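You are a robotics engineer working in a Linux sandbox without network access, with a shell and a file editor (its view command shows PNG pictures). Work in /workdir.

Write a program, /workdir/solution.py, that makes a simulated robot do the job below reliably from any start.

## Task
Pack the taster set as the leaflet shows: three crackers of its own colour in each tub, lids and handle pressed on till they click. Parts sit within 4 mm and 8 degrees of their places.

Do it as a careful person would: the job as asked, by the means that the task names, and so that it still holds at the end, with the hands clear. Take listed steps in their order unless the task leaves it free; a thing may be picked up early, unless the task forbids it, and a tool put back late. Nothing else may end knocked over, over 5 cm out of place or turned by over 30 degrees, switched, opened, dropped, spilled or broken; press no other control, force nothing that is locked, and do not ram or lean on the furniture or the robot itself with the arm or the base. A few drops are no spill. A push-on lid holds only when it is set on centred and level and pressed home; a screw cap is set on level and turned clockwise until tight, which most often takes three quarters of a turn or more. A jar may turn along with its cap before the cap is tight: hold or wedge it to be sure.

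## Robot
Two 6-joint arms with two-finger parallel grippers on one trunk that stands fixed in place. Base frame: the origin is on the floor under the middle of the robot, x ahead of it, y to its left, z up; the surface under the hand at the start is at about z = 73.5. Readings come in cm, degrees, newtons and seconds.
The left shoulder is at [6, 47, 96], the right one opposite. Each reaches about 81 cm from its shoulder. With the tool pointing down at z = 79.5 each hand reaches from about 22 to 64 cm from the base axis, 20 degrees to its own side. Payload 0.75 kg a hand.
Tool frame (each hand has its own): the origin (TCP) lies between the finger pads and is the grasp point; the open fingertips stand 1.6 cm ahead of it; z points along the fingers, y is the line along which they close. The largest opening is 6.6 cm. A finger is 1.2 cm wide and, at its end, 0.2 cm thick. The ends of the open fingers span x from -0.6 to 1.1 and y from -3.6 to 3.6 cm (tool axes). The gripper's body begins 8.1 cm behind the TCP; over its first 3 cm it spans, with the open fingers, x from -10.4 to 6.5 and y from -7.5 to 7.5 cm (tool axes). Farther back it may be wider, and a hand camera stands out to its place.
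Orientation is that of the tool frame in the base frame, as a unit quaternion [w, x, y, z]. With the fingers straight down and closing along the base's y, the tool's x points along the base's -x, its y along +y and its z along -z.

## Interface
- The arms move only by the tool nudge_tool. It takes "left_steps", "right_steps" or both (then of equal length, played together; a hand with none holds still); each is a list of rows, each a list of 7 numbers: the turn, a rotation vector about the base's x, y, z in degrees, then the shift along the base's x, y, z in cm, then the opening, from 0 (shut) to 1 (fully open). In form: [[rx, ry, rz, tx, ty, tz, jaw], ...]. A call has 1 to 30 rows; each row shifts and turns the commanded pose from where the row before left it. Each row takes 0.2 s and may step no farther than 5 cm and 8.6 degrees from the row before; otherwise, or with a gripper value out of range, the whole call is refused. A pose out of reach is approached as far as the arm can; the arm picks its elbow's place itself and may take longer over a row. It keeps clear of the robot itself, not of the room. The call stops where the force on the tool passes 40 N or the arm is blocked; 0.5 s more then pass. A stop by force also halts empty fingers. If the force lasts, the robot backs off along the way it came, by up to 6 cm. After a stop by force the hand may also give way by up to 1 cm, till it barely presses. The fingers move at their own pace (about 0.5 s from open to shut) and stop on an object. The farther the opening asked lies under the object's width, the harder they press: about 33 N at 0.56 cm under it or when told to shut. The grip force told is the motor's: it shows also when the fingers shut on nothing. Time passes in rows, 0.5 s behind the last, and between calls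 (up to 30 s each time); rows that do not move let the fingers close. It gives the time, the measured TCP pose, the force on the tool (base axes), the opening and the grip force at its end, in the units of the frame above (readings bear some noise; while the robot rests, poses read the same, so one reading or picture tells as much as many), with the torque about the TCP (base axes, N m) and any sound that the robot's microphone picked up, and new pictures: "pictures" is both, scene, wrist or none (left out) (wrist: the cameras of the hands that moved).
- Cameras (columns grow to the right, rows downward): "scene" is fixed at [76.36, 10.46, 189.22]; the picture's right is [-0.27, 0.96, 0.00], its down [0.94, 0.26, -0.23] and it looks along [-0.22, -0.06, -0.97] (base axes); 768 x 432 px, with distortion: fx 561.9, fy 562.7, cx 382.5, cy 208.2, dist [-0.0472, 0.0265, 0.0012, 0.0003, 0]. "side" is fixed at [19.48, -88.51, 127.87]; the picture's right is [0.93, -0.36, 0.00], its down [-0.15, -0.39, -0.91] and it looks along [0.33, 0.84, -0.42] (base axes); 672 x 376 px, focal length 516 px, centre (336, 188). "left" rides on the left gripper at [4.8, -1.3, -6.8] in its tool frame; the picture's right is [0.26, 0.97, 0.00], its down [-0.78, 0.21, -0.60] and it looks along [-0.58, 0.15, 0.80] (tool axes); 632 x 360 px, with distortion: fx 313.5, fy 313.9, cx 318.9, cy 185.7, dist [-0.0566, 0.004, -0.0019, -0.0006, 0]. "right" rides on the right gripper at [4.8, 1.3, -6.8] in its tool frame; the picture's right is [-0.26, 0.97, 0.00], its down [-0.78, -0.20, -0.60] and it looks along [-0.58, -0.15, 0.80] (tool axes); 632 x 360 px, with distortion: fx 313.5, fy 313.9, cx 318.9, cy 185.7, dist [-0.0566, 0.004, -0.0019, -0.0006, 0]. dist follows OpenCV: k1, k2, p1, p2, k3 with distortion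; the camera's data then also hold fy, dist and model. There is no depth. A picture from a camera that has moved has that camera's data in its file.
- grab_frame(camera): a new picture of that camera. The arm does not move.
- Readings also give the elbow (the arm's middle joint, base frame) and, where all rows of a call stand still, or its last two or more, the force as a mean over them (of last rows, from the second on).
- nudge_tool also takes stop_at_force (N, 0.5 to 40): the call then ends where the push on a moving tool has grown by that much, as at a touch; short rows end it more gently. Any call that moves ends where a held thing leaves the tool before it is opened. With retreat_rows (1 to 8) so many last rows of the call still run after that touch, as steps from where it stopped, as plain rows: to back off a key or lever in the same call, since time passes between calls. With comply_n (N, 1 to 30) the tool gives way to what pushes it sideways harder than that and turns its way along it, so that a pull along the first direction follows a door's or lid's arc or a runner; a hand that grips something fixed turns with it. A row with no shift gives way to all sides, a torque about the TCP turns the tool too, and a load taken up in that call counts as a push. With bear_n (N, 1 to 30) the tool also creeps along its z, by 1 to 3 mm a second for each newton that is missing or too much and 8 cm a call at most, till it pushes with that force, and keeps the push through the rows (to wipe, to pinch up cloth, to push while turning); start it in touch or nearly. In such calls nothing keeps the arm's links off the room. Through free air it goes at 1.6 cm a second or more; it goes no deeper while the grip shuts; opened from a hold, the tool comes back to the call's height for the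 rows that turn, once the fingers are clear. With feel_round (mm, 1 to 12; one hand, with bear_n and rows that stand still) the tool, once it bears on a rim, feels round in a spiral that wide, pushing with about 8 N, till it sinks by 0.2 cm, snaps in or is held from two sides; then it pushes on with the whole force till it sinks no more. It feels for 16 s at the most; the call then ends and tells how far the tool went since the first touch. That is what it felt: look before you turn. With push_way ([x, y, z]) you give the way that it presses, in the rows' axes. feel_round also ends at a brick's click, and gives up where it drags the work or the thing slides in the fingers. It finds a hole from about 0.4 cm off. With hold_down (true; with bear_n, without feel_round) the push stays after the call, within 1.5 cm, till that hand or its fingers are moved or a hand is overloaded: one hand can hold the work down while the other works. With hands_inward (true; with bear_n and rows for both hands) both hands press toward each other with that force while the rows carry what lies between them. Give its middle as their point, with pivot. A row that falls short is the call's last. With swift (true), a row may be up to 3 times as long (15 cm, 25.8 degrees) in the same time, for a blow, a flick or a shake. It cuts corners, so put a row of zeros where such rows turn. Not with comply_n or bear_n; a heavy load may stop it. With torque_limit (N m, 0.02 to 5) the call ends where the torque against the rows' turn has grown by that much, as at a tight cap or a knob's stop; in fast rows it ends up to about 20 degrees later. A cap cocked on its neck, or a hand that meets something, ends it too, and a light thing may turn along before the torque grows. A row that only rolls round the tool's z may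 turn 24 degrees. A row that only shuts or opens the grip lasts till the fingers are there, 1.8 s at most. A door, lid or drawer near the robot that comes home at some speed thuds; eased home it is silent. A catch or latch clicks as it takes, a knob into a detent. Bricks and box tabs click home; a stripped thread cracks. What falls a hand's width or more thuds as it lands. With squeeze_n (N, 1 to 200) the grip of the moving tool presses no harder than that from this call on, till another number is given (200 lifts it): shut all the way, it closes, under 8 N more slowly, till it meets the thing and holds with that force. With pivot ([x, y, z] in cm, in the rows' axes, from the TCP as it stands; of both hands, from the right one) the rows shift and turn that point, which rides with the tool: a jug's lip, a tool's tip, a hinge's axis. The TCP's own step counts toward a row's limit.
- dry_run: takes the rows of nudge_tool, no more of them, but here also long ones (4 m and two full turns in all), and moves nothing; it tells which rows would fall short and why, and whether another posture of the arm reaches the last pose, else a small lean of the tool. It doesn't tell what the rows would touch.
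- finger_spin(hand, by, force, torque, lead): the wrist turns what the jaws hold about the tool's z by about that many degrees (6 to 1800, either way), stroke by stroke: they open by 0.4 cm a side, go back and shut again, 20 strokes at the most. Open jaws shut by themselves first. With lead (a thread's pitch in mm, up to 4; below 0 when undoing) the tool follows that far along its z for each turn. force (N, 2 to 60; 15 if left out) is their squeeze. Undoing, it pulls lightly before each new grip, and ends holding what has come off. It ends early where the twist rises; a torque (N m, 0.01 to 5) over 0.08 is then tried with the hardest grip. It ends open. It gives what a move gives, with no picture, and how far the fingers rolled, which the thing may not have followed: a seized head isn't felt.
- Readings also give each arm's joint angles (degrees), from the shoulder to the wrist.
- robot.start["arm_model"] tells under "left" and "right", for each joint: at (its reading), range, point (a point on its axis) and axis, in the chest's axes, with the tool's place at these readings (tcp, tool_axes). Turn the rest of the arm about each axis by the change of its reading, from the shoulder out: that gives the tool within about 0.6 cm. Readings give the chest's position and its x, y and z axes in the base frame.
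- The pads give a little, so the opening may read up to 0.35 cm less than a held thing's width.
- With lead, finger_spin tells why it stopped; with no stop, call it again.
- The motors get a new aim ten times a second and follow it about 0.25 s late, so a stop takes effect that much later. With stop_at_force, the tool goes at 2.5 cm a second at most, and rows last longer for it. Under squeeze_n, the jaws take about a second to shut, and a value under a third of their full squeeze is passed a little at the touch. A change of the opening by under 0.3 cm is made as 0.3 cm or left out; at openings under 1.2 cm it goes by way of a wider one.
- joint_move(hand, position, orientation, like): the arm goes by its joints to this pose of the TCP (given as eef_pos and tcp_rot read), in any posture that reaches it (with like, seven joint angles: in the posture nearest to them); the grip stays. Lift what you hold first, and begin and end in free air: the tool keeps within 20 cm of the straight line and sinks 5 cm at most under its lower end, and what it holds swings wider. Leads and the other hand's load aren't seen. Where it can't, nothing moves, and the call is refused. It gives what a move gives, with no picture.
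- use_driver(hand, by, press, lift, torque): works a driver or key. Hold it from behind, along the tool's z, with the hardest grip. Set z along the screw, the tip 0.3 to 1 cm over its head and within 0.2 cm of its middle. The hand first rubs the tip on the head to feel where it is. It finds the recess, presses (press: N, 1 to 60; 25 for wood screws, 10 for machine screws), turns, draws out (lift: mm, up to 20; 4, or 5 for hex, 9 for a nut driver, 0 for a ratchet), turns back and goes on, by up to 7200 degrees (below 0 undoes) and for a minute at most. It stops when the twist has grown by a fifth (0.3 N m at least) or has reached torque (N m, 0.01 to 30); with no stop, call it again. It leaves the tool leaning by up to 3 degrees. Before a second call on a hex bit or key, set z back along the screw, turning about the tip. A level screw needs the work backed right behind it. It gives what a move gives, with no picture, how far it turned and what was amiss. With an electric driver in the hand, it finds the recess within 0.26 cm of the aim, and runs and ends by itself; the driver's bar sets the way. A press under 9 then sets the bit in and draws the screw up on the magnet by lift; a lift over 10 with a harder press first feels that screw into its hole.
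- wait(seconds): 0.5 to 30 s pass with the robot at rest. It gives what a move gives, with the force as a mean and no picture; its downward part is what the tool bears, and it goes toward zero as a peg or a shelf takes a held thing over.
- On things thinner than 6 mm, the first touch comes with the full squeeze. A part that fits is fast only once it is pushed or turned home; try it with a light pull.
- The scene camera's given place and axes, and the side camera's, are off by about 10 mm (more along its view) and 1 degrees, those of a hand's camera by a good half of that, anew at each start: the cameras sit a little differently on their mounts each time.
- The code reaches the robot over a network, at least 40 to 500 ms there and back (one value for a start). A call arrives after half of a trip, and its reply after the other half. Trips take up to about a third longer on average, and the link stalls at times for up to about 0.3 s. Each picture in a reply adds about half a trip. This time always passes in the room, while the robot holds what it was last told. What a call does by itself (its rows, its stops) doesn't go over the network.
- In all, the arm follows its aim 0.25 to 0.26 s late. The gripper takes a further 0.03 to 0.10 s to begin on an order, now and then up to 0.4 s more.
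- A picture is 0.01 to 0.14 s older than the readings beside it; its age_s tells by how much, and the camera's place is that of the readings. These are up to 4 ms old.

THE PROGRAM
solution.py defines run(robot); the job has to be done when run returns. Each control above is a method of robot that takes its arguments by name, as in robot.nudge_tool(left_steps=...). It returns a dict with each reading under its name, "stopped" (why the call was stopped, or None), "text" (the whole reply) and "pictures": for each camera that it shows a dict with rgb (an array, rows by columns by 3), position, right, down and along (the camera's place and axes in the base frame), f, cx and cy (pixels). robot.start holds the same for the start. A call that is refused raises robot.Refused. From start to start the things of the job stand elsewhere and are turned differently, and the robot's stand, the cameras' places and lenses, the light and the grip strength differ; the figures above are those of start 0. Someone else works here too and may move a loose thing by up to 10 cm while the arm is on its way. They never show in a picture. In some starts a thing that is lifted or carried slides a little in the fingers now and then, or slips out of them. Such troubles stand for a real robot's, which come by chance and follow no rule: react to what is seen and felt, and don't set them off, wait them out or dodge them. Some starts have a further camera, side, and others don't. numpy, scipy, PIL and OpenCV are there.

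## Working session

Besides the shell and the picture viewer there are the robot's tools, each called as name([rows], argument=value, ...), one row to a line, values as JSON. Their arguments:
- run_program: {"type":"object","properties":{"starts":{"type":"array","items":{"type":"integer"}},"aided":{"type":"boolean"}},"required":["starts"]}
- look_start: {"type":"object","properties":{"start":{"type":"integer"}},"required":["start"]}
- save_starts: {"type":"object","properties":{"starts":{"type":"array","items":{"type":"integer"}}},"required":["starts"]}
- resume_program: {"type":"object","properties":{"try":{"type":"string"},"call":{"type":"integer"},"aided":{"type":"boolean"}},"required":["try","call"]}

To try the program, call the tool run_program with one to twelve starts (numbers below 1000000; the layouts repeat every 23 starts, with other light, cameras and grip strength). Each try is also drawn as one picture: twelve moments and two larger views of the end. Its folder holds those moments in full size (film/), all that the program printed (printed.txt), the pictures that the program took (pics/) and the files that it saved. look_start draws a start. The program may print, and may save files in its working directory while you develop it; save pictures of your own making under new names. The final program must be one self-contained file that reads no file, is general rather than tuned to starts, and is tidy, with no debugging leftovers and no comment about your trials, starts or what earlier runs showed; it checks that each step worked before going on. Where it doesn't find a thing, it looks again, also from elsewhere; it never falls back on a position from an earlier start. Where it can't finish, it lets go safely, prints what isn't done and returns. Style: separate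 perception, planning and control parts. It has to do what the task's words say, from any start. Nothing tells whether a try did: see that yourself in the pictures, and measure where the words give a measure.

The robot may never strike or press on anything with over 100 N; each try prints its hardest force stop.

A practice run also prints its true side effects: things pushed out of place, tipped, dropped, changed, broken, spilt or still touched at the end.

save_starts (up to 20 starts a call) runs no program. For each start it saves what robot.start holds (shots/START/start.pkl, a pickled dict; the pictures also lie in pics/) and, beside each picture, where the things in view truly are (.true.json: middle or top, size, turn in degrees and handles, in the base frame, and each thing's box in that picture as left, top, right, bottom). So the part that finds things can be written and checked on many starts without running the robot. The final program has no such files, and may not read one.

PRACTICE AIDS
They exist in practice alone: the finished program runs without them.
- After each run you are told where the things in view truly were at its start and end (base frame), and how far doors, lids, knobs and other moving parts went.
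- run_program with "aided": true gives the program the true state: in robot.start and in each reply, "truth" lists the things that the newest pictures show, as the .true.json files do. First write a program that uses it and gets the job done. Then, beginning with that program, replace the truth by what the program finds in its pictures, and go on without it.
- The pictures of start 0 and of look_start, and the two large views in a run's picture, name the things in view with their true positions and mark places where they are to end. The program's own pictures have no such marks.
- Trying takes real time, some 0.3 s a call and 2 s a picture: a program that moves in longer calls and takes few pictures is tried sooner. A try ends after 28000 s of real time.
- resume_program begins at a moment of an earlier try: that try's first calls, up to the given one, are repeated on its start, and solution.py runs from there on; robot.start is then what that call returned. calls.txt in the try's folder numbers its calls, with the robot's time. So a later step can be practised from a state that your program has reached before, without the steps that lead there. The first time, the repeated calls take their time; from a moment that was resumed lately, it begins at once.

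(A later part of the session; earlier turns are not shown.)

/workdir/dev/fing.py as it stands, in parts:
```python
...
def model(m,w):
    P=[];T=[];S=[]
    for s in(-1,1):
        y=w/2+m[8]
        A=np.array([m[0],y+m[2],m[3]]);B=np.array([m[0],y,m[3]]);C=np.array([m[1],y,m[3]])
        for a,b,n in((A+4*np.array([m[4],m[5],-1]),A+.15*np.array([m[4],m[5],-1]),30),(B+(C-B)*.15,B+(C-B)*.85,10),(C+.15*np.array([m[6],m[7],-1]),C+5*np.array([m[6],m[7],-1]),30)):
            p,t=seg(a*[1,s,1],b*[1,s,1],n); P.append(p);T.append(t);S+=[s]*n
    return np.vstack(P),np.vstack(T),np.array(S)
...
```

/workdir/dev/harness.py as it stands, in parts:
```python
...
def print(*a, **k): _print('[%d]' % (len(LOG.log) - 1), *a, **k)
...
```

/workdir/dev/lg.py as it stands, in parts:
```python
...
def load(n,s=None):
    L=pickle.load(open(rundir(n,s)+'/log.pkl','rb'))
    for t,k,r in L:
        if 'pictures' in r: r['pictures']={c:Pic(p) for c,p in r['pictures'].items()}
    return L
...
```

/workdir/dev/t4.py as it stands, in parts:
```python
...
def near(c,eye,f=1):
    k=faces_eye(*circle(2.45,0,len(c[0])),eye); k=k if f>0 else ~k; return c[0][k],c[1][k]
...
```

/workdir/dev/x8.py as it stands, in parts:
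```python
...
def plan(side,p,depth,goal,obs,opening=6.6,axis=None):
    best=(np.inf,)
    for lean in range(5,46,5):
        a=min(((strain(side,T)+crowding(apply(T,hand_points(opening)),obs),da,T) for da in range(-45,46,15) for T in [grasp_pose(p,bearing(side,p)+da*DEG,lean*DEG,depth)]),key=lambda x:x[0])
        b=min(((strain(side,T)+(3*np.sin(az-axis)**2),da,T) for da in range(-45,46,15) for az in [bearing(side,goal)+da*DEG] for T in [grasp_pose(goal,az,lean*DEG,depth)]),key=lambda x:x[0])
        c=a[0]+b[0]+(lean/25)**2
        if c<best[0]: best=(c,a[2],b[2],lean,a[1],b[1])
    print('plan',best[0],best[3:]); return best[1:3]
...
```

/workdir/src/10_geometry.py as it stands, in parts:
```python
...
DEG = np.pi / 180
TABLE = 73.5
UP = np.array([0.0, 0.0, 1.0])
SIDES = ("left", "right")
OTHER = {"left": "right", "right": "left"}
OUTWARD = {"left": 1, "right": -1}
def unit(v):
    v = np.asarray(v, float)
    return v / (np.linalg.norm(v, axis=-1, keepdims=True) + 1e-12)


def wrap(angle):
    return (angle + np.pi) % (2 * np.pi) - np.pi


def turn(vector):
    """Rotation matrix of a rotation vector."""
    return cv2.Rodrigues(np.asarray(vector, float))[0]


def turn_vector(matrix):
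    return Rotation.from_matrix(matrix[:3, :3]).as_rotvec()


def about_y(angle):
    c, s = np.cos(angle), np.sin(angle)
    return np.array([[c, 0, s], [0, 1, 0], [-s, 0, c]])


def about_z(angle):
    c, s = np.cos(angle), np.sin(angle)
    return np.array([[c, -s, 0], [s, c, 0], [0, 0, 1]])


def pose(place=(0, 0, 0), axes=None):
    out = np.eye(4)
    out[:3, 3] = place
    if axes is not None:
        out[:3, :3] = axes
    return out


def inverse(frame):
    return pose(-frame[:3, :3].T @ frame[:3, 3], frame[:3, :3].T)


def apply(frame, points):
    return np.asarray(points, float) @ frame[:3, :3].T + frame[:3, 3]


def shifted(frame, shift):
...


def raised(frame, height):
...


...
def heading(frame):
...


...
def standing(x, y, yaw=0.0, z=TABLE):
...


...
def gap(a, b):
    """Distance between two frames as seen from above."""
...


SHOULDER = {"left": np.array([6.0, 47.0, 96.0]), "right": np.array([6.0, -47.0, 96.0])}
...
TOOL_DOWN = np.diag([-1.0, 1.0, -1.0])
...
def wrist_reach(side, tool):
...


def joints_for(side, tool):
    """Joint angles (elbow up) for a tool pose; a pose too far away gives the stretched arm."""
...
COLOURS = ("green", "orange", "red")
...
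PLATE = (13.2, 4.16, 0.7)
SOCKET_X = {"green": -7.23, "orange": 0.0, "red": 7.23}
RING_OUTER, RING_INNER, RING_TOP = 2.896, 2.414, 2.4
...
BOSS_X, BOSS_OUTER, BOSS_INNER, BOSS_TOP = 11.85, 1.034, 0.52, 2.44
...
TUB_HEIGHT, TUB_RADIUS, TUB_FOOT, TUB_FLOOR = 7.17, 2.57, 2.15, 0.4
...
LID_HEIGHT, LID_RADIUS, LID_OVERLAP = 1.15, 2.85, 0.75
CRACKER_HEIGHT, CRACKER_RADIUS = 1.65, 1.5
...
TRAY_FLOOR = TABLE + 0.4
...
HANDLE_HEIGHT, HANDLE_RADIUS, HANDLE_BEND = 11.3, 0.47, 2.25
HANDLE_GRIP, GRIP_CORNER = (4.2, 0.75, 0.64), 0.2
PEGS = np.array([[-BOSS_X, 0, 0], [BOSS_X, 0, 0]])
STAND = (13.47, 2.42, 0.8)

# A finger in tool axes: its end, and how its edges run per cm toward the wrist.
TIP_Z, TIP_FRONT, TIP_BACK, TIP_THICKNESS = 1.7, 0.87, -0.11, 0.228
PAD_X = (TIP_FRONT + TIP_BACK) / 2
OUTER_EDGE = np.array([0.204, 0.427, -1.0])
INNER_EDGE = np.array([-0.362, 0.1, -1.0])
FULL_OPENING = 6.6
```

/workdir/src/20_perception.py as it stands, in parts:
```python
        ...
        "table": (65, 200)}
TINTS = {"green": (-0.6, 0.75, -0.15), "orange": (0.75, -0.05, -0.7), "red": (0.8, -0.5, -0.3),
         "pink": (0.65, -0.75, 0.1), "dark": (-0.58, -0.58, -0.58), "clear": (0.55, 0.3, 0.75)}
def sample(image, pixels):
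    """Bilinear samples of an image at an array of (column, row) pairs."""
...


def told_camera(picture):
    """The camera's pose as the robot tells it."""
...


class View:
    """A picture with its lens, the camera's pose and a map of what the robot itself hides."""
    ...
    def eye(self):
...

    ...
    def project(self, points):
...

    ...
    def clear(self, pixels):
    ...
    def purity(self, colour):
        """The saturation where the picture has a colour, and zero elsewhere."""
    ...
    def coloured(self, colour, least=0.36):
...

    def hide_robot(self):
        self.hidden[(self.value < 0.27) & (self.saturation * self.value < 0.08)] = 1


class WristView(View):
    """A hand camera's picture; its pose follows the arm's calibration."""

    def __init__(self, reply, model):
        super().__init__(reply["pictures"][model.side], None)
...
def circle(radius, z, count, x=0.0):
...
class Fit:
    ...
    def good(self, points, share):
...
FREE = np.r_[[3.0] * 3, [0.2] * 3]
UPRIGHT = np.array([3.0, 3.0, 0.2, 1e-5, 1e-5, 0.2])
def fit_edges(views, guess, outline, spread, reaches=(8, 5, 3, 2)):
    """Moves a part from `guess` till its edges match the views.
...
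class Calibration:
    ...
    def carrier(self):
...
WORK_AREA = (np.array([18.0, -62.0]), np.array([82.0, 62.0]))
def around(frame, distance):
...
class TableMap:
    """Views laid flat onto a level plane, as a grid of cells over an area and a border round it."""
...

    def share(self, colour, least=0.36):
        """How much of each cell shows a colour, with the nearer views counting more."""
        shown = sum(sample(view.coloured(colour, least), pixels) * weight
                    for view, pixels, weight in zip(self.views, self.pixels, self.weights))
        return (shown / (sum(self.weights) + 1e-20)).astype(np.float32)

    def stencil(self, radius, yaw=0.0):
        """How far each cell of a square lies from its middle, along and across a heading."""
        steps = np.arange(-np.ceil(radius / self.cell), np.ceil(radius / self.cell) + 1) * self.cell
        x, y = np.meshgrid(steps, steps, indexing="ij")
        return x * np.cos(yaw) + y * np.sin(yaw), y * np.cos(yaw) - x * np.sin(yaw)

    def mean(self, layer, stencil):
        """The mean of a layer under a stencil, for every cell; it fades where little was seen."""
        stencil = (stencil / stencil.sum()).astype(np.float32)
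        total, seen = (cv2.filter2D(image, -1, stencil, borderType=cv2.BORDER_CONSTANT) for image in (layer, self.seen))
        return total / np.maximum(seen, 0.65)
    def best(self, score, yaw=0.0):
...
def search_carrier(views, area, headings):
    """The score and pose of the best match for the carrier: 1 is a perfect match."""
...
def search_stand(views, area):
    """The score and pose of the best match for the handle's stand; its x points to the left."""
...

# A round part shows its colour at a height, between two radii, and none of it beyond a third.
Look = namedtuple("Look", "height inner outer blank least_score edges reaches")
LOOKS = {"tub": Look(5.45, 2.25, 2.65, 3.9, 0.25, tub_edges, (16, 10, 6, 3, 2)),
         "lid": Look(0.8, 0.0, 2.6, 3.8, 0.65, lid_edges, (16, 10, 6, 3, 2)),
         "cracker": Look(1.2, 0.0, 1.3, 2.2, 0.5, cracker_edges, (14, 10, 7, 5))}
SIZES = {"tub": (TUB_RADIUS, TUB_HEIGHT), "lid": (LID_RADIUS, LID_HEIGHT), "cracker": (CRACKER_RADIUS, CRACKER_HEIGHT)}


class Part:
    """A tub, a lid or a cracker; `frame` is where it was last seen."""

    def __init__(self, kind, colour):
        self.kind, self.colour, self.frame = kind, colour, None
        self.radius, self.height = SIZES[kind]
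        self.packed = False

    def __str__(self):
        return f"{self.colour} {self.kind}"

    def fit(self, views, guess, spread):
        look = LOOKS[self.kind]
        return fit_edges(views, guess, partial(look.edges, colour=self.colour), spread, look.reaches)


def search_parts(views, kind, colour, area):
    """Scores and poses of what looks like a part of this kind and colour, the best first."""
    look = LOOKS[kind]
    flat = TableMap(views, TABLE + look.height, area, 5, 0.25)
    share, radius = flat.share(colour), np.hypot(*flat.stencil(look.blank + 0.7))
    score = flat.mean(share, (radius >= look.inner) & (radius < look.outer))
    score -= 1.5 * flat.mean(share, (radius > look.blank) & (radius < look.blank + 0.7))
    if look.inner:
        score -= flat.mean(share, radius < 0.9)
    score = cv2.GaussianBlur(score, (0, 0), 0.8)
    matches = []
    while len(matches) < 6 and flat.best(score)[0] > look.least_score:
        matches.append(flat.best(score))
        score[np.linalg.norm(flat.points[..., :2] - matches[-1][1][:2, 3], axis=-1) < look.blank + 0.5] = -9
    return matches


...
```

```bash
cd /workdir && rm -rf src_old2 && cp -r src src_old2 && python - <<'E'
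import re
p='src/20_perception.py'; s=open(p).read()
s=s.replace('TINTS = {"green": (-0.6, 0.75, -0.15)','TINTS = {"green": (-0.75, 0.45, -0.5)')
s=s.replace('''    def hide_robot(self):
        self.hidden[(self.value < 0.27) & (self.saturation * self.value < 0.08)] = 1
''','''    def hide_robot(self):
        self.hidden[(self.value < 0.27) & (self.saturation * self.value < 0.08)] = 1

    def hide(self, points):
        """Marks what lies behind a solid with these corners as hidden."""
        hull = cv2.convexHull(np.round(self.project(points)).astype(np.int32))
        cv2.fillConvexPoly(self.hidden, hull, 1)
''')
s=s.replace('''    def share(self, colour, least=0.36):
        """How much of each cell shows a colour, with the nearer views counting more."""
        shown = sum(sample(view.coloured(colour, least), pixels) * weight
                    for view, pixels, weight in zip(self.views, self.pixels, self.weights))
        return (shown / (sum(self.weights) + 1e-20)).astype(np.float32)
''','''    def share(self, colour, least=0.36):
        """How much of each cell shows a colour, with the nearer views counting more."""
        shown = sum(sample(view.coloured(colour, least), pixels) * weight
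                    for view, pixels, weight in zip(self.views, self.pixels, self.weights))
        return (shown / (sum(self.weights) + 1e-20)).astype(np.float32)

    def banded(self, colour):
        """How much more of a colour each cell shows than the places above and below it."""
        total, weights = 0, 1e-20
        for view, pixels, weight in zip(self.views, self.pixels, self.weights):
            vivid = np.clip((view.purity(colour) - 0.2) / 0.3, 0, 1)
            beside = np.maximum(*(sample(vivid, view.project(self.points + UP * rise)) for rise in (-1.3, 1.3)))
            weight = weight * np.minimum(1 - unit(self.points - view.eye)[..., 2] ** 2, 0.4) ** 2
            total, weights = total + weight * np.maximum(sample(vivid, pixels) - beside, 0), weights + weight
        return (total / weights).astype(np.float32)
''')
i=s.index('# A round part shows its colour')
s=s[:i]+'''# A round part shows its colour at a height, between two radii, and none of it beyond a third.
Look = namedtuple("Look", "height inner outer blank least_score edges reaches")
LOOKS = {"tub": Look(5.45, 2.2, 2.75, 3.8, 0.05, tub_edges, (16, 10, 6, 3, 2)),
         "lid": Look(0.8, 0.0, 2.6, 3.8, 0.55, lid_edges, (16, 10, 6, 3, 2)),
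         "cracker": Look(1.2, 0.0, 1.3, 2.2, 0.45, cracker_edges, (14, 10, 7, 5))}


class Part:
    """A thing on the table; `frame` is where it was last seen."""

    def __init__(self, kind, colour):
        self.kind, self.colour, self.frame = kind, colour, None
        self.shape = np.array(SHAPES[kind])
        self.radius, self.height = self.shape[:, 1:].max(0)
        self.packed = False

    def __str__(self):
        return f"{self.colour} {self.kind}"

    def fit(self, views, guess, spread):
        look = LOOKS[self.kind]
        return fit_edges(views, guess, partial(look.edges, colour=self.colour), spread, look.reaches)

    def corners(self):
        """Points round the part's underside and top, in its own frame."""
        return np.vstack([circle(radius, z, 12, x)[0] for x, radius, top in self.shape for z in (0, top)])


def search_parts(views, kind, colour, area):
    """Poses of what looks like a part of this kind and colour, the best match first."""
    look = LOOKS[kind]
    flat = TableMap(views, TABLE + look.height, area, 5, 0.25)
    layer = flat.banded(colour) if kind == "tub" else flat.share(colour)
    radius = np.hypot(*flat.stencil(look.blank + 0.7))
    score = flat.mean(layer, (radius >= look.inner) & (radius < look.outer))
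    score -= 1.5 * flat.mean(layer, (radius > look.blank) & (radius < look.blank + 0.7))
    if look.inner:
        score -= flat.mean(layer, radius < 1.2)
    score = cv2.GaussianBlur(score, (0, 0), 0.8)
    matches = []
    while len(matches) < 8 and flat.best(score)[0] > look.least_score:
        matches.append(flat.best(score)[1])
        score[np.linalg.norm(flat.points[..., :2] - matches[-1][:2, 3], axis=-1) < look.blank + 0.5] = -9
    return matches


def floor_under(view, frame):
    """The height of what a cracker lies on, told by the colour round it: table, carrier or tray."""
    ring = view.project(apply(standing(*frame[:2, 3]), circle(2.3, 0.4, 24)[0]))
    ring = ring[view.clear(ring)]
    if len(ring):
        for colour, least, z in (("table", 0.05, TABLE), ("pink", 0.28, TABLE + PLATE[2])):
            if sample(view.coloured(colour, least), ring).mean() > 0.5:
                return z
    return TRAY_FLOOR


def confirm(views, part, guess):
    """The exact pose of a part that stands near the guess, if one of the nearest views shows it."""
    middle = apply(guess, circle(part.radius, part.height, 12)[0])
    showing = [view for view in views if view.clear(view.project(middle)).mean() > 0.4]
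    for view in sorted(showing, key=lambda view: np.linalg.norm(view.eye - guess[:3, 3]))[:3]:
        spread = UPRIGHT
        if part.kind == "cracker":
            guess, spread = standing(*guess[:2, 3], z=floor_under(view, guess)), np.r_[1, 1, 0.06, 1e-5, 1e-5, 1e-5]
        fit = part.fit([view], guess, spread)
        if fit.good(50 if part.kind == "tub" else 18, 0.55):
            return fit.frame
    return None


def locate_carrier(view, guess, filled):
    """The carrier's fit in a view, if it lies within about a hand's width of the guess."""
    edges = partial(carrier_edges, filled=filled)
    fit = fit_edges([view], guess, edges, np.r_[[0.5] * 3, [1.5 * DEG] * 3])
    if not fit.good(40, 0.8):
        turns = np.arange(-48, 49, 4) if filled else np.arange(0, 360, 4)
        match = search_carrier([view], around(guess, 13), heading(guess) + turns * DEG)[1]
        fit = max(fit, fit_edges([view], match, edges, FREE, (12, 8, 5, 3, 2, 2)), key=lambda fit: fit.share)
    return fit if fit.good(40, 0.65) else None


def locate_held(view, part, held):
    """A part's pose in the tool's frame; it may have slid or turned in the fingers since `held`."""
    expected = view.tool @ held
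    if part.kind == "cracker":
        fit = part.fit([view], expected, np.r_[0.5, 0.5, 0.08, [3 * DEG] * 3])
        return inverse(view.tool) @ fit.frame if fit.good(14, 0.6) else None
    spread = np.r_[[1.0] * 3, [(8 if part.kind == "tub" else 3) * DEG] * 3]
    fit = part.fit([view], expected, spread)
    if not fit.good(30, 0.75):
        pad = pose((PAD_X, 0, TIP_Z - 0.5))
        slips = [pad @ pose((x, 0, z), about_y(angle * DEG)) @ inverse(pad)
                 for x, z, angle in itertools.product((-0.7, 0, 0.7), (0, 0.7), (-14, 0, 14))]
        fit = max((part.fit([view], view.tool @ slip @ held, spread) for slip in slips), key=lambda fit: fit.agreeing)
    return inverse(view.tool) @ fit.frame if fit.good(30, 0.55) else None


def locate_seated(view, tub, socket):
    """The pose of a tub that stands in its socket, where it has a little play."""
    fit = tub.fit([view], socket, np.r_[0.4, 0.4, 0.06, [0.7 * DEG] * 3])
    return fit.frame if fit.good(40, 0.55) and gap(fit.frame, socket) < 0.9 else None


def locate_handle(views, guess, spread, sunk=0.0):
    fit = fit_edges(views, guess, partial(handle_edges, sunk=sunk), spread, (16, 10, 6, 3, 2))
    return fit.frame if fit.good(60, 0.55) else None


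def locate_over_carrier(views, tools, carrier, held):
    """The carrier's pose, and the handle's in the tool that held it while the views were taken.

    Each camera is first set right by the carrier, so that the two agree far better than either
    agrees with the arms.
    """
    edges = partial(carrier_edges, filled=COLOURS)
    fit = fit_edges(views, carrier, edges, np.r_[0.5, 0.5, 0.03, 1e-4, 1e-4, 0.02])
    if not fit.good(100, 0.65):
        return None, None
    for view, tool in zip(views, tools):
        own = fit_edges([view], fit.frame, edges, np.r_[[0.08] * 3, [0.15 * DEG] * 3], (4, 3, 2))
        view.frame = inverse(tool) @ fit.frame @ inverse(own.frame) @ view.frame
    return fit.frame, locate_handle(views, held, np.r_[[0.6] * 3, [2.5 * DEG] * 3])


class Bench:
    """What is known of the things on the table."""

    def __init__(self):
        self.carrier, self.handle, self.stand = Part("carrier", "pink"), Part("handle", "pink"), Part("stand", "wood")
        self.tubs = {colour: Part("tub", colour) for colour in COLOURS}
        self.lids = {colour: Part("lid", colour) for colour in COLOURS}
        self.crackers = [Part("cracker", colour) for _ in range(3) for colour in COLOURS]
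        self.clutter = None

    @property
    def parts(self):
        return [*self.tubs.values(), *self.crackers, *self.lids.values()]

    @property
    def things(self):
        return [thing for thing in (self.carrier, self.handle, self.stand, *self.parts) if thing.frame is not None]

    @property
    def loose(self):
        return [part for part in self.parts if part.frame is not None and not part.packed]

    @property
    def filled(self):
        return [colour for colour, tub in self.tubs.items() if tub.packed]

    def socket(self, colour):
        return self.carrier.frame @ pose((SOCKET_X[colour], 0, PLATE[2]))

    def move_carrier(self, frame):
        """Enters a new pose of the carrier and of all that is packed in it."""
        for part in (*self.parts, self.handle):
            if part.packed:
                part.frame = frame @ inverse(self.carrier.frame) @ part.frame
        self.carrier.frame = frame

    def could_be(self, part, frame):
        """Whether a match is not just a piece of the carrier, the stand, the leaflet or another part."""
        x, y, _ = np.abs(apply(inverse(self.carrier.frame), frame[:3, 3]))
        if part.kind == "cracker":
            taken = min(np.hypot(x - at, y) for at in SOCKET_X.values()) < RING_OUTER + 0.6
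        else:
            taken = x < PLATE[0] and y < PLATE[1]
        if self.stand.frame is not None:
            along, ahead, _ = apply(inverse(self.stand.frame), frame[:3, 3])
            taken |= abs(along) < STAND[0] and ahead < STAND[1]
        return not taken and all(other is part or gap(other.frame, frame) > other.radius + 1 for other in self.loose)

    def pick_out(self, views, part, matches):
        """The pose of the first match that turns out to be the part."""
        frames = (confirm(views, part, match) for match in matches if self.could_be(part, match))
        return next((frame for frame in frames if frame is not None), None)

    def find_again(self, view, part):
        """The pose of a loose part in a close view, at or round its last place."""
        matches = search_parts([view], part.kind, part.colour, around(part.frame, 12))
        return self.pick_out([view], part, sorted(matches, key=partial(gap, part.frame)) + [part.frame])

    def take_stock(self, views):
        """Enters the loose things that the views show, and maps what else covers the table."""
        score, stand = search_stand(views, WORK_AREA)
        if score > 0.5:
            self.stand.frame = stand
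        missing = [part for part in self.parts if not part.packed]
        for part in missing:
            part.frame = None
        matches = {key: search_parts(views, *key, WORK_AREA) for key in {(part.kind, part.colour) for part in missing}}
        for part in sorted(missing, key=lambda part: -part.radius):
            part.frame = self.pick_out(views, part, matches[part.kind, part.colour])
        flat = TableMap(views, TABLE + 0.3, WORK_AREA, 0, 1.5)
        cells = flat.points[(flat.share("table", 0.05) < 0.35) & (flat.seen > 0)]
        keep = (np.abs(apply(inverse(self.carrier.frame), cells))[:, :2] - PLATE[:2]).max(1) > 3
        for part in self.parts:
            if part.frame is not None and part.kind != "cracker":
                keep &= np.linalg.norm(cells[:, :2] - part.frame[:2, 3], axis=1) > part.radius + part.height + 1
        self.clutter = cells[keep]
'''
open(p,'w').write(s)
p='src/10_geometry.py'; s=open(p).read()
s=s.replace('''STAND = (13.47, 2.42, 0.8)
''','''STAND = (13.47, 2.42, 0.8)
HANDLE_IN_STAND = 0.84

# Each thing's rough shape, as upright posts along its x axis: x, radius and height.
SHAPES = {"tub": [(0, TUB_RADIUS, TUB_HEIGHT)],
          "lid": [(0, LID_RADIUS, LID_HEIGHT)],
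          "cracker": [(0, CRACKER_RADIUS, CRACKER_HEIGHT)],
          "carrier": [(x, 4.5, PLATE[2]) for x in np.linspace(-10, 10, 9)]
          + [(x, RING_OUTER, RING_TOP) for x in SOCKET_X.values()] + [(x, BOSS_OUTER, BOSS_TOP) for x in PEGS[:, 0]],
          "handle": [(x, 0.8, HANDLE_HEIGHT + HANDLE_GRIP[2]) for x in np.linspace(-BOSS_X, BOSS_X, 21)],
          "stand": [(x, 2.6, STAND[2]) for x in np.linspace(-12, 12, 11)] + [(x, 1.1, 1.9) for x in PEGS[:, 0]]}
''')
open(p,'w').write(s)
E
cat > src/30_planning.py <<'E'


# ======================================================================================
# Planning: how to hold the hand, where to look from and which way to go
# ======================================================================================

def bearing(side, place):
    return np.arctan2(place[1] - SHOULDER[side][1], place[0] - SHOULDER[side][0])


def tool_axes(azimuth, lean):
    """The fingers point down and lean toward `azimuth`; they close level, across that way."""
    return about_z(azimuth) @ about_y(-lean) @ TOOL_DOWN


def azimuth_and_lean(tool):
    azimuth = np.arctan2(-tool[0, 1], tool[1, 1])
    return azimuth, np.arctan2(tool[:2, 2] @ [np.cos(azimuth), np.sin(azimuth)], -tool[2, 2])


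def reachable(side, tool, reach=57.5):
    q = joints_for(side, tool)
    return (22 < wrist_reach(side, tool) < reach and -60 * DEG < q[1] < 66 * DEG and abs(q[3]) < 125 * DEG
            and 12 * DEG < q[4] < 118 * DEG and abs(q[5]) < 160 * DEG)


def strain(side, tool):
    """A cost for working at a pose: it grows near the end of the reach and with an odd wrist."""
    if not (reachable(side, tool, 59.3) and reachable(side, raised(tool, 6), 59.8)):
        return np.inf
    q = joints_for(side, tool)
    return (max(wrist_reach(side, tool) - 54.5, 0) ** 2 / 6 + (max(28 * DEG - q[4], 0) / (10 * DEG)) ** 2
            + (q[3] / (55 * DEG)) ** 2 + (q[5] / (100 * DEG)) ** 2)


def rest_pose(side):
    place = (28.0, 36.0 * OUTWARD[side], 103.0)
    return pose(place, tool_axes(bearing(side, place), 0.0))


# ---- Keeping clear of things ----
# An obstacle is an upright post on the table: x, y, radius and the z of its top.

ROBOT_FRONT = np.array([(11.0, y, 7.0, 86.0) for y in range(-42, 43, 6)])
UNSEEN_TABLE = np.array([(50.0, 0.0, 100.0, TABLE + 13)])
HAND_BLOCKS = (((-4, 4), (-7.5, 7.5), (-12, -8.1)), ((-10.4, -4), (-2.8, 2.8), (-15, -8.1)),
               ((3.5, 6.5), (-2.8, 2.8), (-9, -6)))


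def posts(thing):
    feet = apply(thing.frame, np.outer(thing.shape[:, 0], [1, 0, 0]))
    return np.c_[feet[:, :2], thing.shape[:, 1], feet[:, 2] + thing.shape[:, 2]]


def obstacles(bench, without=(), low_clutter=True):
    """All that is on the table.  Clutter is low, but for the leaflet that leans back behind the stand."""
    if bench.clutter is None:
        return UNSEEN_TABLE
    tops = np.zeros(len(bench.clutter))
    if bench.stand.frame is not None:
        along, ahead, _ = apply(inverse(bench.stand.frame), bench.clutter).T
        tops = np.clip(2 * (-ahead - STAND[1] - 2), 0, 26) * (np.abs(along) < 26)
    clutter = np.c_[bench.clutter[:, :2], np.ones(len(tops)), TABLE + np.maximum(tops, 2.1)]
    return np.vstack([posts(thing) for thing in bench.things if thing not in without]
                     + [clutter[low_clutter | (tops > 0)], ROBOT_FRONT])


def hand_points(opening):
    """Points on the fingers, body and camera of a hand, in tool axes."""
    depth = np.array([0, 1, 2, 3, 4.5, 6, 8])
    y = opening / 2 + TIP_THICKNESS + OUTER_EDGE[1] * depth
    fingers = [np.c_[x, side * y, TIP_Z - depth] for side in (-1, 1)
               for x in (TIP_FRONT + OUTER_EDGE[0] * depth, TIP_BACK + INNER_EDGE[0] * depth)]
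    blocks = [list(itertools.product(*(np.linspace(low, high, int((high - low) / 2.7) + 2) for low, high in block)))
              for block in HAND_BLOCKS]
    return np.vstack(fingers + blocks)


def beside(points, posts):
    """How far each point is from each post as seen from above."""
    return np.hypot(points[:, :1] - posts[:, 0], points[:, 1:2] - posts[:, 1]) - posts[:, 2]


def clearance(points, posts):
    return np.maximum(beside(points, posts), points[:, 2:] - posts[:, 3]).min(initial=10.0)


def crowding(points, posts, wanted=1.5, least=0.25):
    """A cost for coming near obstacles."""
    room = clearance(points, posts)
    if room < least or points[:, 2].min() < TABLE + 0.15:
        return np.inf
    return 3 * max(wanted - room, 0) ** 2


def lift_needed(points, posts, margin):
    """How far the points must rise to pass the table and the obstacles by a margin."""
    short = np.where(beside(points, posts) < margin, posts[:, 3] - points[:, 2:], -np.inf)
    return max(short.max(initial=-np.inf), TABLE - points[:, 2].min()) + margin


def sweep(side, start, goal):
    """Evenly spaced tool poses from start to goal, round the shoulder."""
    ends = np.array([start[:3, 3], goal[:3, 3]])
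    radii = np.linalg.norm(ends[:, :2] - SHOULDER[side][:2], axis=1)
    bearings = [bearing(side, end) for end in ends]
    rolls = [wrap(azimuth_and_lean(tool)[0] - angle) for angle, tool in zip(bearings, (start, goal))]
    first, last = (about_z(-angle - roll) @ tool[:3, :3] for angle, roll, tool in zip(bearings, rolls, (start, goal)))
    swing = turn_vector(last @ first.T)
    turning = abs(bearings[1] + rolls[1] - bearings[0] - rolls[0]) + np.linalg.norm(swing)
    tools = []
    for share in np.linspace(0, 1, int(max(np.linalg.norm(ends[1] - ends[0]) / 2.7, turning / (7.5 * DEG))) + 2):
        radius, angle, roll, z = (a + share * (b - a) for a, b in (radii, bearings, rolls, ends[:, 2]))
        place = np.r_[SHOULDER[side][:2] + radius * np.array([np.cos(angle), np.sin(angle)]), z]
        tools.append(pose(place, about_z(angle + roll) @ turn(swing * share) @ first))
    return tools


def route(side, start, goal, points, posts, margin=2.5):
    """Tool poses from start to goal: straight up, along above everything, straight down."""
    tools = sweep(side, start, goal)
    lifts = np.array([max(lift_needed(apply(tool, points), posts, margin), 0) for tool in tools])
    apart = np.abs(np.subtract.outer(*[np.arange(len(tools))] * 2))
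    lifts = (lifts - 2.0 * np.maximum(apart - 1, 0)).max(1)
    tools = [raised(tool, lift) for tool, lift in zip(tools, lifts)]
    return tools[:1] * 2 * int(lifts[0] > 0.5) + tools[1:] + [tools[-1], goal] * int(lifts[-1] > 0)


def smooth(side, tools):
    """Whether the arm can follow the poses without its wrist going straight and flipping over."""
    joints = np.array([joints_for(side, tool) for tool in tools])
    return joints[:, 4].min() > 9 * DEG and np.abs(np.diff(joints, axis=0)).max(initial=0) < 45 * DEG


def free_route(side, start, goal, points, posts):
    """A route for an empty hand; where need be it goes by way of an upright pose."""
    direct = route(side, start, goal, points, posts)
    if smooth(side, [start] + direct):
        return direct
    angle = bearing(side, (start[:3, 3] + goal[:3, 3]) / 2)
    midway = pose(SHOULDER[side] + 44 * about_z(angle)[:, 0] - 3 * UP, tool_axes(angle, 0.0))
    return route(side, start, midway, points, posts) + route(side, midway, goal, points, posts)


# ---- Choosing where to look from ----

def viewpoint(model, target, distance, azimuth, slant, roll=0.0):
    """The tool pose that shows `target` between the fingertips, from `slant` off the upright."""
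    sight = unit(model.mount[:3, :3] @ [0, -0.17, 1])
    axes = tool_axes(azimuth, slant - np.arctan2(-sight[0], sight[2]))
    axes = turn(axes @ sight * roll) @ axes
    return pose(np.asarray(target) - axes @ (sight * distance + model.mount[:3, 3]), axes)


def lookout(model, posts, target, distance, azimuth_deg, slant_deg, roll_deg=0):
    """The viewpoint nearest to the wanted one that the arm can reach and that keeps clear of things."""
    changes = itertools.product((0, 4, 8, 14, 22), (0, -15, 15, -30, 30), (0, 6, -6, 12, -12, 20, -20, 30))
    for farther, aside, flatter in sorted(changes, key=lambda change: np.linalg.norm(np.divide(change, (5, 15, 8)))):
        tool = viewpoint(model, target, distance + farther, bearing(model.side, target) + (azimuth_deg + aside) * DEG,
                         (slant_deg + flatter) * DEG, roll_deg * DEG)
        points = apply(tool, hand_points(FULL_OPENING))
        if reachable(model.side, tool) and clearance(points, posts) > 2.5 and points[:, 2].min() > TABLE + 3:
            return tool
    return None


def peek_pose(grasp, height=4.5):
    """A pose above and behind a grasp from which the camera sees the thing between the fingers."""
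    azimuth, lean = azimuth_and_lean(grasp)
    return shifted(grasp, UP * height - about_z(azimuth)[:, 0] * min(height * np.tan(lean + 15 * DEG), 6))


# ---- Choosing a grasp ----

# The pads close at a height on the thing and a depth behind the fingertips; `hover` is how far
# above its grasp the hand is still clear of the thing.
Grip = namedtuple("Grip", "height depth opening squeeze widths hover most_lean")
GRIPS = {"carrier": Grip(1.5, 0.35, 6.6, 25, (5.4, 6.0), 2.5, 45),
         "tub": Grip(5.6, 0.7, 6.6, 12, (4.4, 5.2), 3.0, 48),
         "lid": Grip(0.6, 0.3, 6.6, 15, (5.3, 5.9), 2.0, 48),
         "cracker": Grip(0.6, 0.25, 4.2, 4, (2.6, 3.15), 2.2, 36),
         "leg": Grip(4.5, 1.0, 4.5, 30, (0.5, 1.2), 0.0, 50),
         "handle": Grip(HANDLE_HEIGHT, 0.7, 4.0, 33, (1.1, 1.8), 2.5, 25)}
Plan = namedtuple("Plan", "cost side grasp release")


def grasp_pose(frame, grip, azimuth, lean):
    """The tool pose that grips a thing standing at `frame`."""
    axes = tool_axes(azimuth, lean)
    return pose(apply(frame, UP * grip.height) - axes @ [PAD_X - 0.08 * grip.depth, 0, TIP_Z - grip.depth], axes)


def costed(side, tools, opening, posts):
    """The tool poses that can be worked at, with their costs, the cheapest first."""
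    points, found = hand_points(opening), []
    for tool in tools:
        cost = strain(side, tool)
        if cost < np.inf:
            cost += crowding(apply(tool, points), posts[np.linalg.norm(posts[:, :2] - tool[:2, 3], axis=1) < 26])
        if cost < np.inf:
            found.append((cost, tool))
    return sorted(found, key=first)


def holds(side, frame, grip, lean, posts):
    """The ways to hold a round thing at `frame` with a given lean."""
    azimuths = bearing(side, frame[:3, 3]) + np.arange(-72, 73, 12) * DEG
    return costed(side, (grasp_pose(frame, grip, azimuth, lean) for azimuth in azimuths), grip.opening, posts)


def can_carry(side, grasp, release):
    return all(smooth(side, sweep(side, raised(grasp, height), raised(release, height))) for height in (3, 8))


def best_plan(plans):
    return next((plan for plan in sorted(plans, key=first) if can_carry(plan.side, plan.grasp, plan.release)), None)


def plan_transfer(bench, part, seat, host=None, sides=SIDES):
    """The hand and the poses that best take a round part to a seat, on or in the `host`."""
    grip, posts, plans = GRIPS[part.kind], obstacles(bench, (part, host), low_clutter=False), []
    for side, lean in itertools.product(sides, np.arange(0, grip.most_lean + 1, 4) * DEG):
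        grasps = holds(side, part.frame, grip, lean, posts)
        releases = holds(side, seat, grip, lean, posts) if grasps else []
        plans += [Plan(cost + more + (lean / (25 * DEG)) ** 2, side, grasp, release)
                  for (cost, grasp), (more, release) in itertools.product(grasps, releases)]
    return best_plan(plans)


def plan_release(bench, part, side, tool, seat, host=None):
    """The pose at which a hand that holds a round part upright, at `tool`, best puts it on a seat."""
    releases = holds(side, seat, GRIPS[part.kind], azimuth_and_lean(tool)[1],
                     obstacles(bench, (part, host), low_clutter=False))
    return best_plan(Plan(cost, side, tool, release) for cost, release in releases)


def free_spots(bench, part, near):
    """Empty places on the table for a part, the nearest first."""
    posts = obstacles(bench, [part])
    spots = np.array(list(itertools.product(range(30, 66, 3), range(-45, 46, 3), [TABLE])))
    spots = spots[beside(spots, posts).min(1) > part.radius + 3.5]
    return [pose(spot) for spot in sorted(spots, key=lambda spot: np.linalg.norm(spot[:2] - near[:2, 3]))]


# ---- The carrier's place and the handle's way ----

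WORK_PLACE = np.array([29.0, 3.0])


def work_places(bench):
    """Places where both hands reach the carrier well, with a cost for each."""
    others = obstacles(bench, [thing for thing in bench.things if thing.packed or thing is bench.carrier])
    for x, y, yaw in itertools.product((-1.5, 0, 2, 4), (-6, -3, 0, 3, 6), (-90, 90)):
        frame = standing(*(WORK_PLACE + (x, y)), yaw * DEG)
        room = beside(apply(frame, bench.carrier.corners()), others).min()
        if room > 1.5:
            yield (x / 3) ** 2 + (y / 4) ** 2 + max(5 - room, 0) ** 2 / 2, frame


def plan_carrier(bench):
    """How to take the carrier by its middle socket to a work place."""
    frame, grip, plans = bench.carrier.frame, GRIPS["carrier"], []
    posts = obstacles(bench, (bench.carrier, bench.tubs["orange"], bench.lids["orange"]), low_clutter=False)
    places = sorted(work_places(bench), key=first)[:10]
    for side in SIDES:
        tools = [grasp_pose(frame, grip, heading(frame) + aside * DEG + end, lean * DEG) for end in (0, np.pi)
                 for aside in range(-60, 61, 10) for lean in range(0, grip.most_lean + 1, 5)]
        for (cost, grasp), (price, place) in itertools.product(costed(side, tools, grip.opening, posts), places):
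            for more, release in costed(side, [place @ inverse(frame) @ grasp], grip.opening, posts):
                plans.append(Plan(cost + more + price + (azimuth_and_lean(grasp)[1] / (25 * DEG)) ** 2, side, grasp, release))
    return best_plan(plans)


def bar_grasp(handle, end):
    """The tool pose that holds the handle by its bar, leaning toward one `end` of it."""
    grip = GRIPS["handle"]
    return handle @ grasp_pose(np.eye(4), grip, 0 if end > 0 else np.pi, grip.most_lean * DEG)


def plan_handover(bench):
    """How one hand draws the handle by a leg and shows its bar to the other; gives the plan and the leg's end."""
    handle, grip, plans = bench.handle.frame, GRIPS["leg"], []
    posts = obstacles(bench, [bench.handle], low_clutter=False)
    for side, end in zip(SIDES, (1, -1)):
        leg = handle @ pose((end * BOSS_X, 0, 0))
        tools = [grasp_pose(leg, grip, heading(handle) - end * angle * DEG + (end < 0) * np.pi, lean * DEG)
                 for angle in range(70, 151, 10) for lean in range(30, grip.most_lean + 1, 5)]
        grasps = costed(side, tools, grip.opening, posts)[:6]
        for x, y, yaw in itertools.product((42, 45, 48), range(4, 21, 4), range(-60, 31, 15)):
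            shown = standing(x, -end * y, (90 + end * yaw) * DEG, TABLE + 4)
            taking = strain(OTHER[side], bar_grasp(shown, end))
            if taking < np.inf and clearance(apply(shown, bench.handle.corners()), posts) > 1.8:
                for cost, grasp in grasps:
                    plans += [Plan(cost + more + taking, side, grasp, release) for more, release
                              in costed(side, [shown @ inverse(handle) @ grasp], grip.opening, posts)]
    return best_plan(plans)
E
cat > dev/t12.py <<'E'
"""planning on all layouts, from the truth"""
import sys,time,json; sys.path.insert(0,'/workdir/dev')
from pf import *
def bench_of(s):
    st=pickle.load(open(f'shots/{s}/start.pkl','rb')); T={}
    for f in glob.glob(f'shots/{s}/pics/*.true.json'):
        d=json.load(open(f))
        for t in (d if isinstance(d,list) else d.get('things',d)): T[t['name'],tuple(t['centre'])]=t
    b=Bench()
    for t in T.values():
        F=standing(*t['centre'][:2],t['yaw']*DEG,t['foot_top_z'][0]); n=t['name'].split()
        if n[-1]=='carrier': b.carrier.frame=F
        else:
            for p in b.parts:
                if p.frame is None and p.kind==n[-1] and p.colour==n[0]: p.frame=F; break
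    p=st['pictures']['scene']; v=View(p,told_camera(p)); v.hide_robot()
    sc,S=search_stand([v],WORK_AREA); c=search_carrier([v],WORK_AREA,np.arange(0,360,5)*DEG)[1]
    b.stand.frame=shifted(S,b.carrier.frame[:3,3]-c[:3,3]); b.handle.frame=raised(b.stand.frame,HANDLE_IN_STAND)
    b.clutter=apply(b.stand.frame,[[x,-y,0] for x in np.arange(-21,22,1.5) for y in np.arange(4.5,20,1.5)])
    return b,sc
def d(p):
    if p is None: return 'NONE'
    f=lambda T:'%d/%d'%(wrap(azimuth_and_lean(T)[0]-bearing(p.side,T[:3,3]))/DEG,wrist_reach(p.side,T))
    return '%s%.1f l%d %s>%s'%(p.side[0],p.cost,round(azimuth_and_lean(p.grasp)[1]/DEG),f(p.grasp),f(p.release))
if __name__=='__main__':
  for s in range(23):
    b,sc=bench_of(s); t=time.time(); p=plan_carrier(b); print(s,'stand',round(sc,2),b.stand.frame[:2,3],round(heading(b.stand.frame)/DEG),'carrier',d(p),end=' ')
    b.carrier.frame=p.release@inverse(p.grasp)@b.carrier.frame if p else standing(29,3,np.pi/2); print(b.carrier.frame[:2,3],round(time.time()-t,1))
    o=[]; order=sorted(COLOURS,key=lambda c:-b.socket(c)[1,3])
    for c in order:
        p=b.tubs[c]; o.append(d(plan_transfer(b,p,b.socket(c)))); p.frame=b.socket(c); p.packed=True
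    print('   tubs',o); o=[]
    for p in b.crackers:
        if p.frame is None: continue
        S=raised(b.socket(p.colour),TUB_HEIGHT-.75); o.append(plan_transfer(b,p,S,b.tubs[p.colour])); p.frame=b.socket(p.colour); p.packed=True
    print('   crackers',len(o),[d(x) for x in sorted(o,key=lambda p:-p.cost if p else -99)[:3]]); o=[]
    for c in order:
        p=b.lids[c]; S=raised(b.socket(c),TUB_HEIGHT-.75); o.append(d(plan_transfer(b,p,S,b.tubs[c]))); p.frame=S; p.packed=True
    print('   lids',o); p=plan_handover(b); print('   handle',d(p),(p.release@inverse(p.grasp)@b.handle.frame)[:2,3] if p else '',round(time.time()-t,1))
E
python dev/t12.py
```

```text
0 stand 0.55 [69.4  6. ] 84 carrier l5.2 l25 3/58>30/43 [31.  3.] 0.1
   tubs ['r1.3 l20 -24/37>0/55', 'r0.1 l4 0/48>0/54', 'r2.3 l24 0/57>-12/41']
   crackers 9 ['l0.5 l8 -47/43>0/54', 'l0.4 l8 -35/55>0/48', 'l0.3 l8 -35/52>0/54']
   lids ['r1.8 l16 0/55>0/57', 'r0.1 l4 0/51>0/55', 'NONE']
   handle l1.8 l45 8/56>-8/55 [ 45. -12.] 1.9
1 stand 0.87 [65.9  1.8] 96 carrier l0.3 l5 30/54>-37/48 [29.  3.] 0.6
   tubs ['r2.5 l32 0/56>12/51', 'r0.0 l4 0/48>0/54', 'r0.1 l4 0/54>0/47']
   crackers 9 ['l0.8 l16 -24/55>0/44', 'l0.3 l12 -11/54>0/39', 'l0.2 l8 0/55>0/53']
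   lids ['r1.0 l16 0/46>0/56', 'NONE', 'r2.5 l16 0/58>0/43']
   handle l0.6 l40 5/54>-8/54 [ 42. -16.] 2.8
2 stand 0.66 [65.5  4.2] 88 carrier l13.9 l40 -38/57>-17/37 [29.  3.] 0.1
   tubs ['r0.7 l20 0/47>0/54', 'r0.0 l4 0/46>0/54', 'l0.1 l8 0/54>0/53']
   crackers 9 ['l0.8 l12 -35/55>0/45', 'l0.3 l8 -35/54>0/41', 'l0.1 l0 -35/47>0/44']
   lids ['r1.0 l16 0/48>0/56', 'r0.2 l12 0/54>0/51', 'r0.0 l0 0/41>0/49']
   handle l0.5 l35 5/55>0/52 [ 42. -12.] 2.5
3 stand 0.9 [37.  17.1] 88 carrier NONE [29.  3.] 0.3
   tubs ['r6.7 l40 48/54>12/48', 'NONE', 'r0.0 l0 0/40>0/49']
   crackers 9 ['NONE', 'NONE', 'NONE']
   lids ['r1.3 l16 0/50>-12/56', 'r0.0 l4 0/53>0/54', 'r0.0 l0 0/41>0/49']
   handle l5.0 l30 -32/28>14/55 [ 42. -20.] 2.4
4 stand 0.87 [67.9  1.5] 92 carrier l0.9 l10 34/54>-57/47 [29.  3.] 0.5
   tubs ['r1.0 l16 0/37>0/56', 'r1.7 l28 0/55>12/45', 'r0.0 l4 0/54>0/47']
   crackers 9 ['l0.4 l0 -59/36>0/44', 'l0.2 l0 -47/48>0/50', 'l0.2 l8 0/34>0/53']
   lids ['r1.0 l16 0/51>0/56', 'NONE', 'NONE']
   handle l1.4 l40 0/57>-8/54 [ 42. -16.] 2.3
5 stand 0.91 [59.2  8.4] 88 carrier r0.3 l5 -34/52>34/53 [29.  3.] 0.6
   tubs ['r3.4 l32 -12/57>12/51', 'r0.0 l4 0/45>0/54', 'l0.1 l8 0/51>0/53']
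   crackers 9 ['l0.7 l16 -36/53>0/44', 'l0.1 l0 -35/45>0/44', 'l0.1 l8 0/40>0/53']
   lids ['NONE', 'r0.0 l4 0/51>0/54', 'r2.1 l16 0/57>0/43']
   handle l0.1 l30 4/49>-5/48 [42. -4.] 2.8
6 stand 0.91 [66.3  8.1] 88 carrier l1.6 l20 -29/56>-7/42 [29.  3.] 0.2
   tubs ['r0.7 l20 0/54>0/54', 'r4.2 l32 0/57>24/45', 'r0.0 l4 0/53>0/47']
   crackers 9 ['l0.3 l4 -47/54>0/48', 'l0.3 l0 -47/43>0/44', 'l0.2 l4 35/53>0/42']
   lids ['r1.0 l16 0/52>0/56', 'l0.0 l0 0/53>0/50', 'r0.0 l0 0/35>0/49']
   handle l0.2 l35 2/54>0/52 [ 42. -12.] 1.9
7 stand 0.92 [66.   3.6] 92 carrier NONE [29.  3.] 0.1
   tubs ['r0.7 l20 0/52>0/54', 'r0.2 l12 0/54>0/51', 'r0.0 l0 0/39>0/49']
   crackers 9 ['l0.3 l8 35/43>0/53', 'l0.3 l8 23/55>0/53', 'l0.2 l0 47/54>0/50']
   lids ['r1.0 l16 0/50>0/56', 'r0.0 l4 0/48>0/54', 'r0.0 l0 0/45>0/49']
   handle l0.5 l35 0/55>-10/53 [ 42. -12.] 2.1
8 stand 0.55 [66.1 -6.2] 104 carrier r1.0 l10 -37/54>23/54 [29.  6.] 0.7
   tubs ['r2.6 l24 -36/35>0/56', 'r0.2 l8 0/52>0/55', 'r0.0 l0 0/49>0/51']
   crackers 9 ['l0.1 l0 -23/44>0/41', 'l0.0 l0 -11/50>0/47', 'l0.0 l0 11/46>0/47']
   lids ['NONE', 'r0.3 l8 0/40>0/55', 'NONE']
   handle r0.7 l40 0/56>6/54 [42. 12.] 2.6
9 stand 0.93 [67.2  1.6] 88 carrier NONE [29.  3.] 0.1
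   tubs ['r0.7 l20 0/48>0/54', 'r1.9 l20 0/56>-24/48', 'l0.2 l4 23/52>0/55']
   crackers 9 ['l0.3 l4 -35/36>0/55', 'l0.3 l8 0/44>0/53', 'l0.1 l8 -11/44>0/53']
   lids ['r1.0 l16 0/49>0/56', 'r0.0 l4 0/32>0/54', 'r0.0 l0 0/44>0/49']
   handle l1.5 l40 -3/57>-8/54 [ 42. -16.] 2.0
10 stand 0.71 [66.1  3.4] 92 carrier l2.0 l15 16/55>-87/49 [29.  3.] 0.4
   tubs ['r0.7 l20 0/51>0/54', 'r0.0 l4 0/40>0/54', 'r5.7 l40 0/56>72/46']
   crackers 9 ['l0.2 l0 -47/50>0/50', 'l0.2 l0 47/40>0/44', 'l0.1 l8 0/38>0/53']
   lids ['r1.0 l16 0/48>0/56', 'r0.0 l4 0/48>0/54', 'NONE']
   handle l0.5 l40 10/54>1/54 [ 42. -16.] 2.2
11 stand 0.86 [64.6  2.9] 84 carrier r0.6 l5 -33/55>44/53 [29.  3.] 0.6
   tubs ['r3.5 l36 0/56>12/49', 'r0.0 l4 0/32>0/54', 'r0.0 l0 0/50>0/49']
   crackers 9 ['l0.2 l4 -23/41>0/55', 'l0.2 l8 -23/47>0/53', 'l0.1 l8 0/50>0/53']
   lids ['r1.0 l16 0/53>0/56', 'r0.8 l16 0/56>0/49', 'r0.0 l0 0/46>0/49']
   handle l0.5 l40 12/55>-6/54 [ 42. -12.] 2.5
12 stand 0.48 [65.2  1.7] 92 carrier r4.2 l25 34/58>4/46 [29.  3.] 0.2
   tubs ['r1.3 l16 -11/33>0/56', 'r0.0 l4 0/43>0/54', 'r0.0 l0 0/52>0/49']
   crackers 9 ['l0.2 l8 0/34>0/53', 'l0.1 l8 0/44>0/53', 'l0.1 l8 0/46>0/53']
   lids ['r1.0 l16 0/50>0/56', 'NONE', 'r0.0 l0 0/53>0/49']
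   handle l0.6 l40 11/54>1/54 [ 42. -16.] 2.1
13 stand 0.91 [66.   5.5] 88 carrier l0.5 l10 29/55>-27/46 [29.  3.] 0.5
   tubs ['r0.7 l20 0/45>0/54', 'r0.0 l4 0/42>0/54', 'r0.0 l0 0/47>0/49']
   crackers 9 ['l1.3 l16 12/54>0/44', 'l0.4 l4 -47/47>0/55', 'l0.4 l12 0/55>0/52']
   lids ['NONE', 'NONE', 'NONE']
   handle l0.4 l35 4/55>0/52 [ 42. -12.] 2.3
14 stand 0.92 [68.  2.] 92 carrier r4.1 l25 7/58>-13/47 [31.  3.] 0.2
   tubs ['r2.0 l32 0/56>0/51', 'r2.3 l28 0/56>0/46', 'r0.2 l8 0/55>0/47']
   crackers 9 ['l1.2 l16 -36/55>0/45', 'l0.3 l12 0/54>0/40', 'l0.2 l12 0/54>0/53']
   lids ['r1.6 l16 0/42>0/57', 'r0.3 l12 0/55>0/52', 'r0.0 l0 0/47>0/50']
   handle l1.3 l40 0/56>-8/54 [ 42. -16.] 2.0
15 stand 0.46 [67.3  3. ] 88 carrier l1.0 l10 16/55>-57/47 [29.  3.] 0.5
   tubs ['r0.7 l20 0/45>0/54', 'r0.0 l4 0/44>0/54', 'r0.0 l0 0/42>0/49']
   crackers 9 ['l0.5 l4 47/40>0/55', 'l0.2 l0 -47/51>0/50', 'l0.2 l8 -11/50>0/53']
   lids ['r1.0 l16 0/48>0/56', 'NONE', 'r3.4 l16 0/58>0/43']
   handle l1.1 l40 5/56>1/54 [ 42. -16.] 2.3
16 stand 0.43 [65.6  2. ] 88 carrier r4.4 l30 22/57>13/47 [29.  6.] 0.2
   tubs ['r1.5 l24 0/45>0/56', 'r0.2 l8 0/33>0/55', 'r0.0 l0 0/44>0/51']
   crackers 9 ['l0.1 l0 -35/50>0/41', 'l0.1 l0 -35/41>0/41', 'l0.1 l0 -23/53>0/47']
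   lids ['NONE', 'r0.2 l12 0/54>0/54', 'NONE']
   handle l0.6 l40 6/55>1/54 [ 42. -16.] 2.1
17 stand 0.91 [66.   3.5] 92 carrier l1.0 l15 22/55>-37/45 [29.  3.] 0.4
   tubs ['r0.7 l20 0/49>0/54', 'r0.0 l4 0/38>0/54', 'l0.1 l8 0/53>0/53']
   crackers 9 ['l0.4 l8 -47/54>0/47', 'l0.3 l0 47/46>0/44', 'l0.2 l8 -11/54>0/41']
   lids ['r1.0 l16 0/45>0/56', 'NONE', 'r1.8 l16 0/57>0/43']
   handle l0.6 l40 10/54>1/54 [ 42. -16.] 2.3
18 stand 0.92 [65.3  2.4] 104 carrier l0.3 l0 33/50>-37/49 [29.  3.] 0.6
   tubs ['r0.7 l20 0/50>0/54', 'r0.0 l4 0/47>0/54', 'r1.8 l24 0/56>12/40']
   crackers 9 ['l0.2 l4 0/33>0/55', 'l0.1 l8 0/43>0/53', 'l0.1 l8 0/44>0/53']
   lids ['NONE', 'r0.0 l4 0/42>0/54', 'NONE']
   handle l0.5 l35 14/54>-10/53 [ 42. -12.] 2.4
19 stand 0.49 [66.2 -0.9] 88 carrier l0.7 l10 21/55>-47/47 [29.  3.] 0.5
   tubs ['r0.9 l20 -12/38>0/54', 'r0.3 l12 0/54>0/51', 'r9.5 l44 24/57>72/46']
   crackers 9 ['l0.2 l8 -23/38>0/53', 'l0.2 l8 -23/46>0/53', 'l0.1 l8 0/49>0/53']
   lids ['r1.0 l16 0/45>0/56', 'r0.0 l4 0/52>0/54', 'r0.0 l0 0/38>0/49']
   handle r0.7 l40 -1/55>8/54 [42. 16.] 2.5
20 stand 0.8 [60.5 12.6] 88 carrier l0.0 l0 13/51>-7/49 [29.  3.] 0.6
   tubs ['r0.7 l20 0/49>0/54', 'r3.0 l32 0/56>24/45', 'r0.0 l0 0/41>0/49']
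   crackers 9 ['l0.3 l8 -35/41>0/53', 'l0.2 l8 11/49>0/53', 'l0.1 l8 -11/50>0/53']
   lids ['r2.5 l16 -60/30>0/56', 'NONE', 'r0.1 l8 0/54>0/46']
   handle l0.2 l30 0/49>-5/48 [42. -4.] 2.7
21 stand 0.49 [67.3  5.6] 88 carrier l6.4 l30 7/57>-149/56 [29.  6.] 0.2
   tubs ['r2.6 l24 -36/35>0/56', 'r0.2 l8 0/35>0/55', 'r0.0 l0 0/54>0/51']
   crackers 9 ['l0.6 l12 -35/55>0/43', 'l0.3 l8 -35/54>0/51', 'l0.2 l0 -35/47>0/54']
   lids ['NONE', 'r0.2 l12 0/42>0/54', 'r0.0 l0 0/45>0/51']
   handle l0.5 l40 3/55>1/54 [ 42. -16.] 2.1
22 stand 0.46 [65.6  1.1] 88 carrier l0.3 l5 28/54>-27/48 [29.  3.] 0.5
   tubs ['r0.7 l20 0/44>0/54', 'r0.0 l4 0/38>0/54', 'r0.0 l0 0/53>0/49']
   crackers 9 ['l0.4 l4 -35/42>0/55', 'l0.3 l8 -35/51>0/53', 'l0.2 l4 -35/54>0/48']
   lids ['NONE', 'r1.2 l16 36/56>0/49', 'r1.3 l16 0/56>0/43']
   handle l0.7 l40 -2/55>-8/54 [ 42. -16.] 2.6
```

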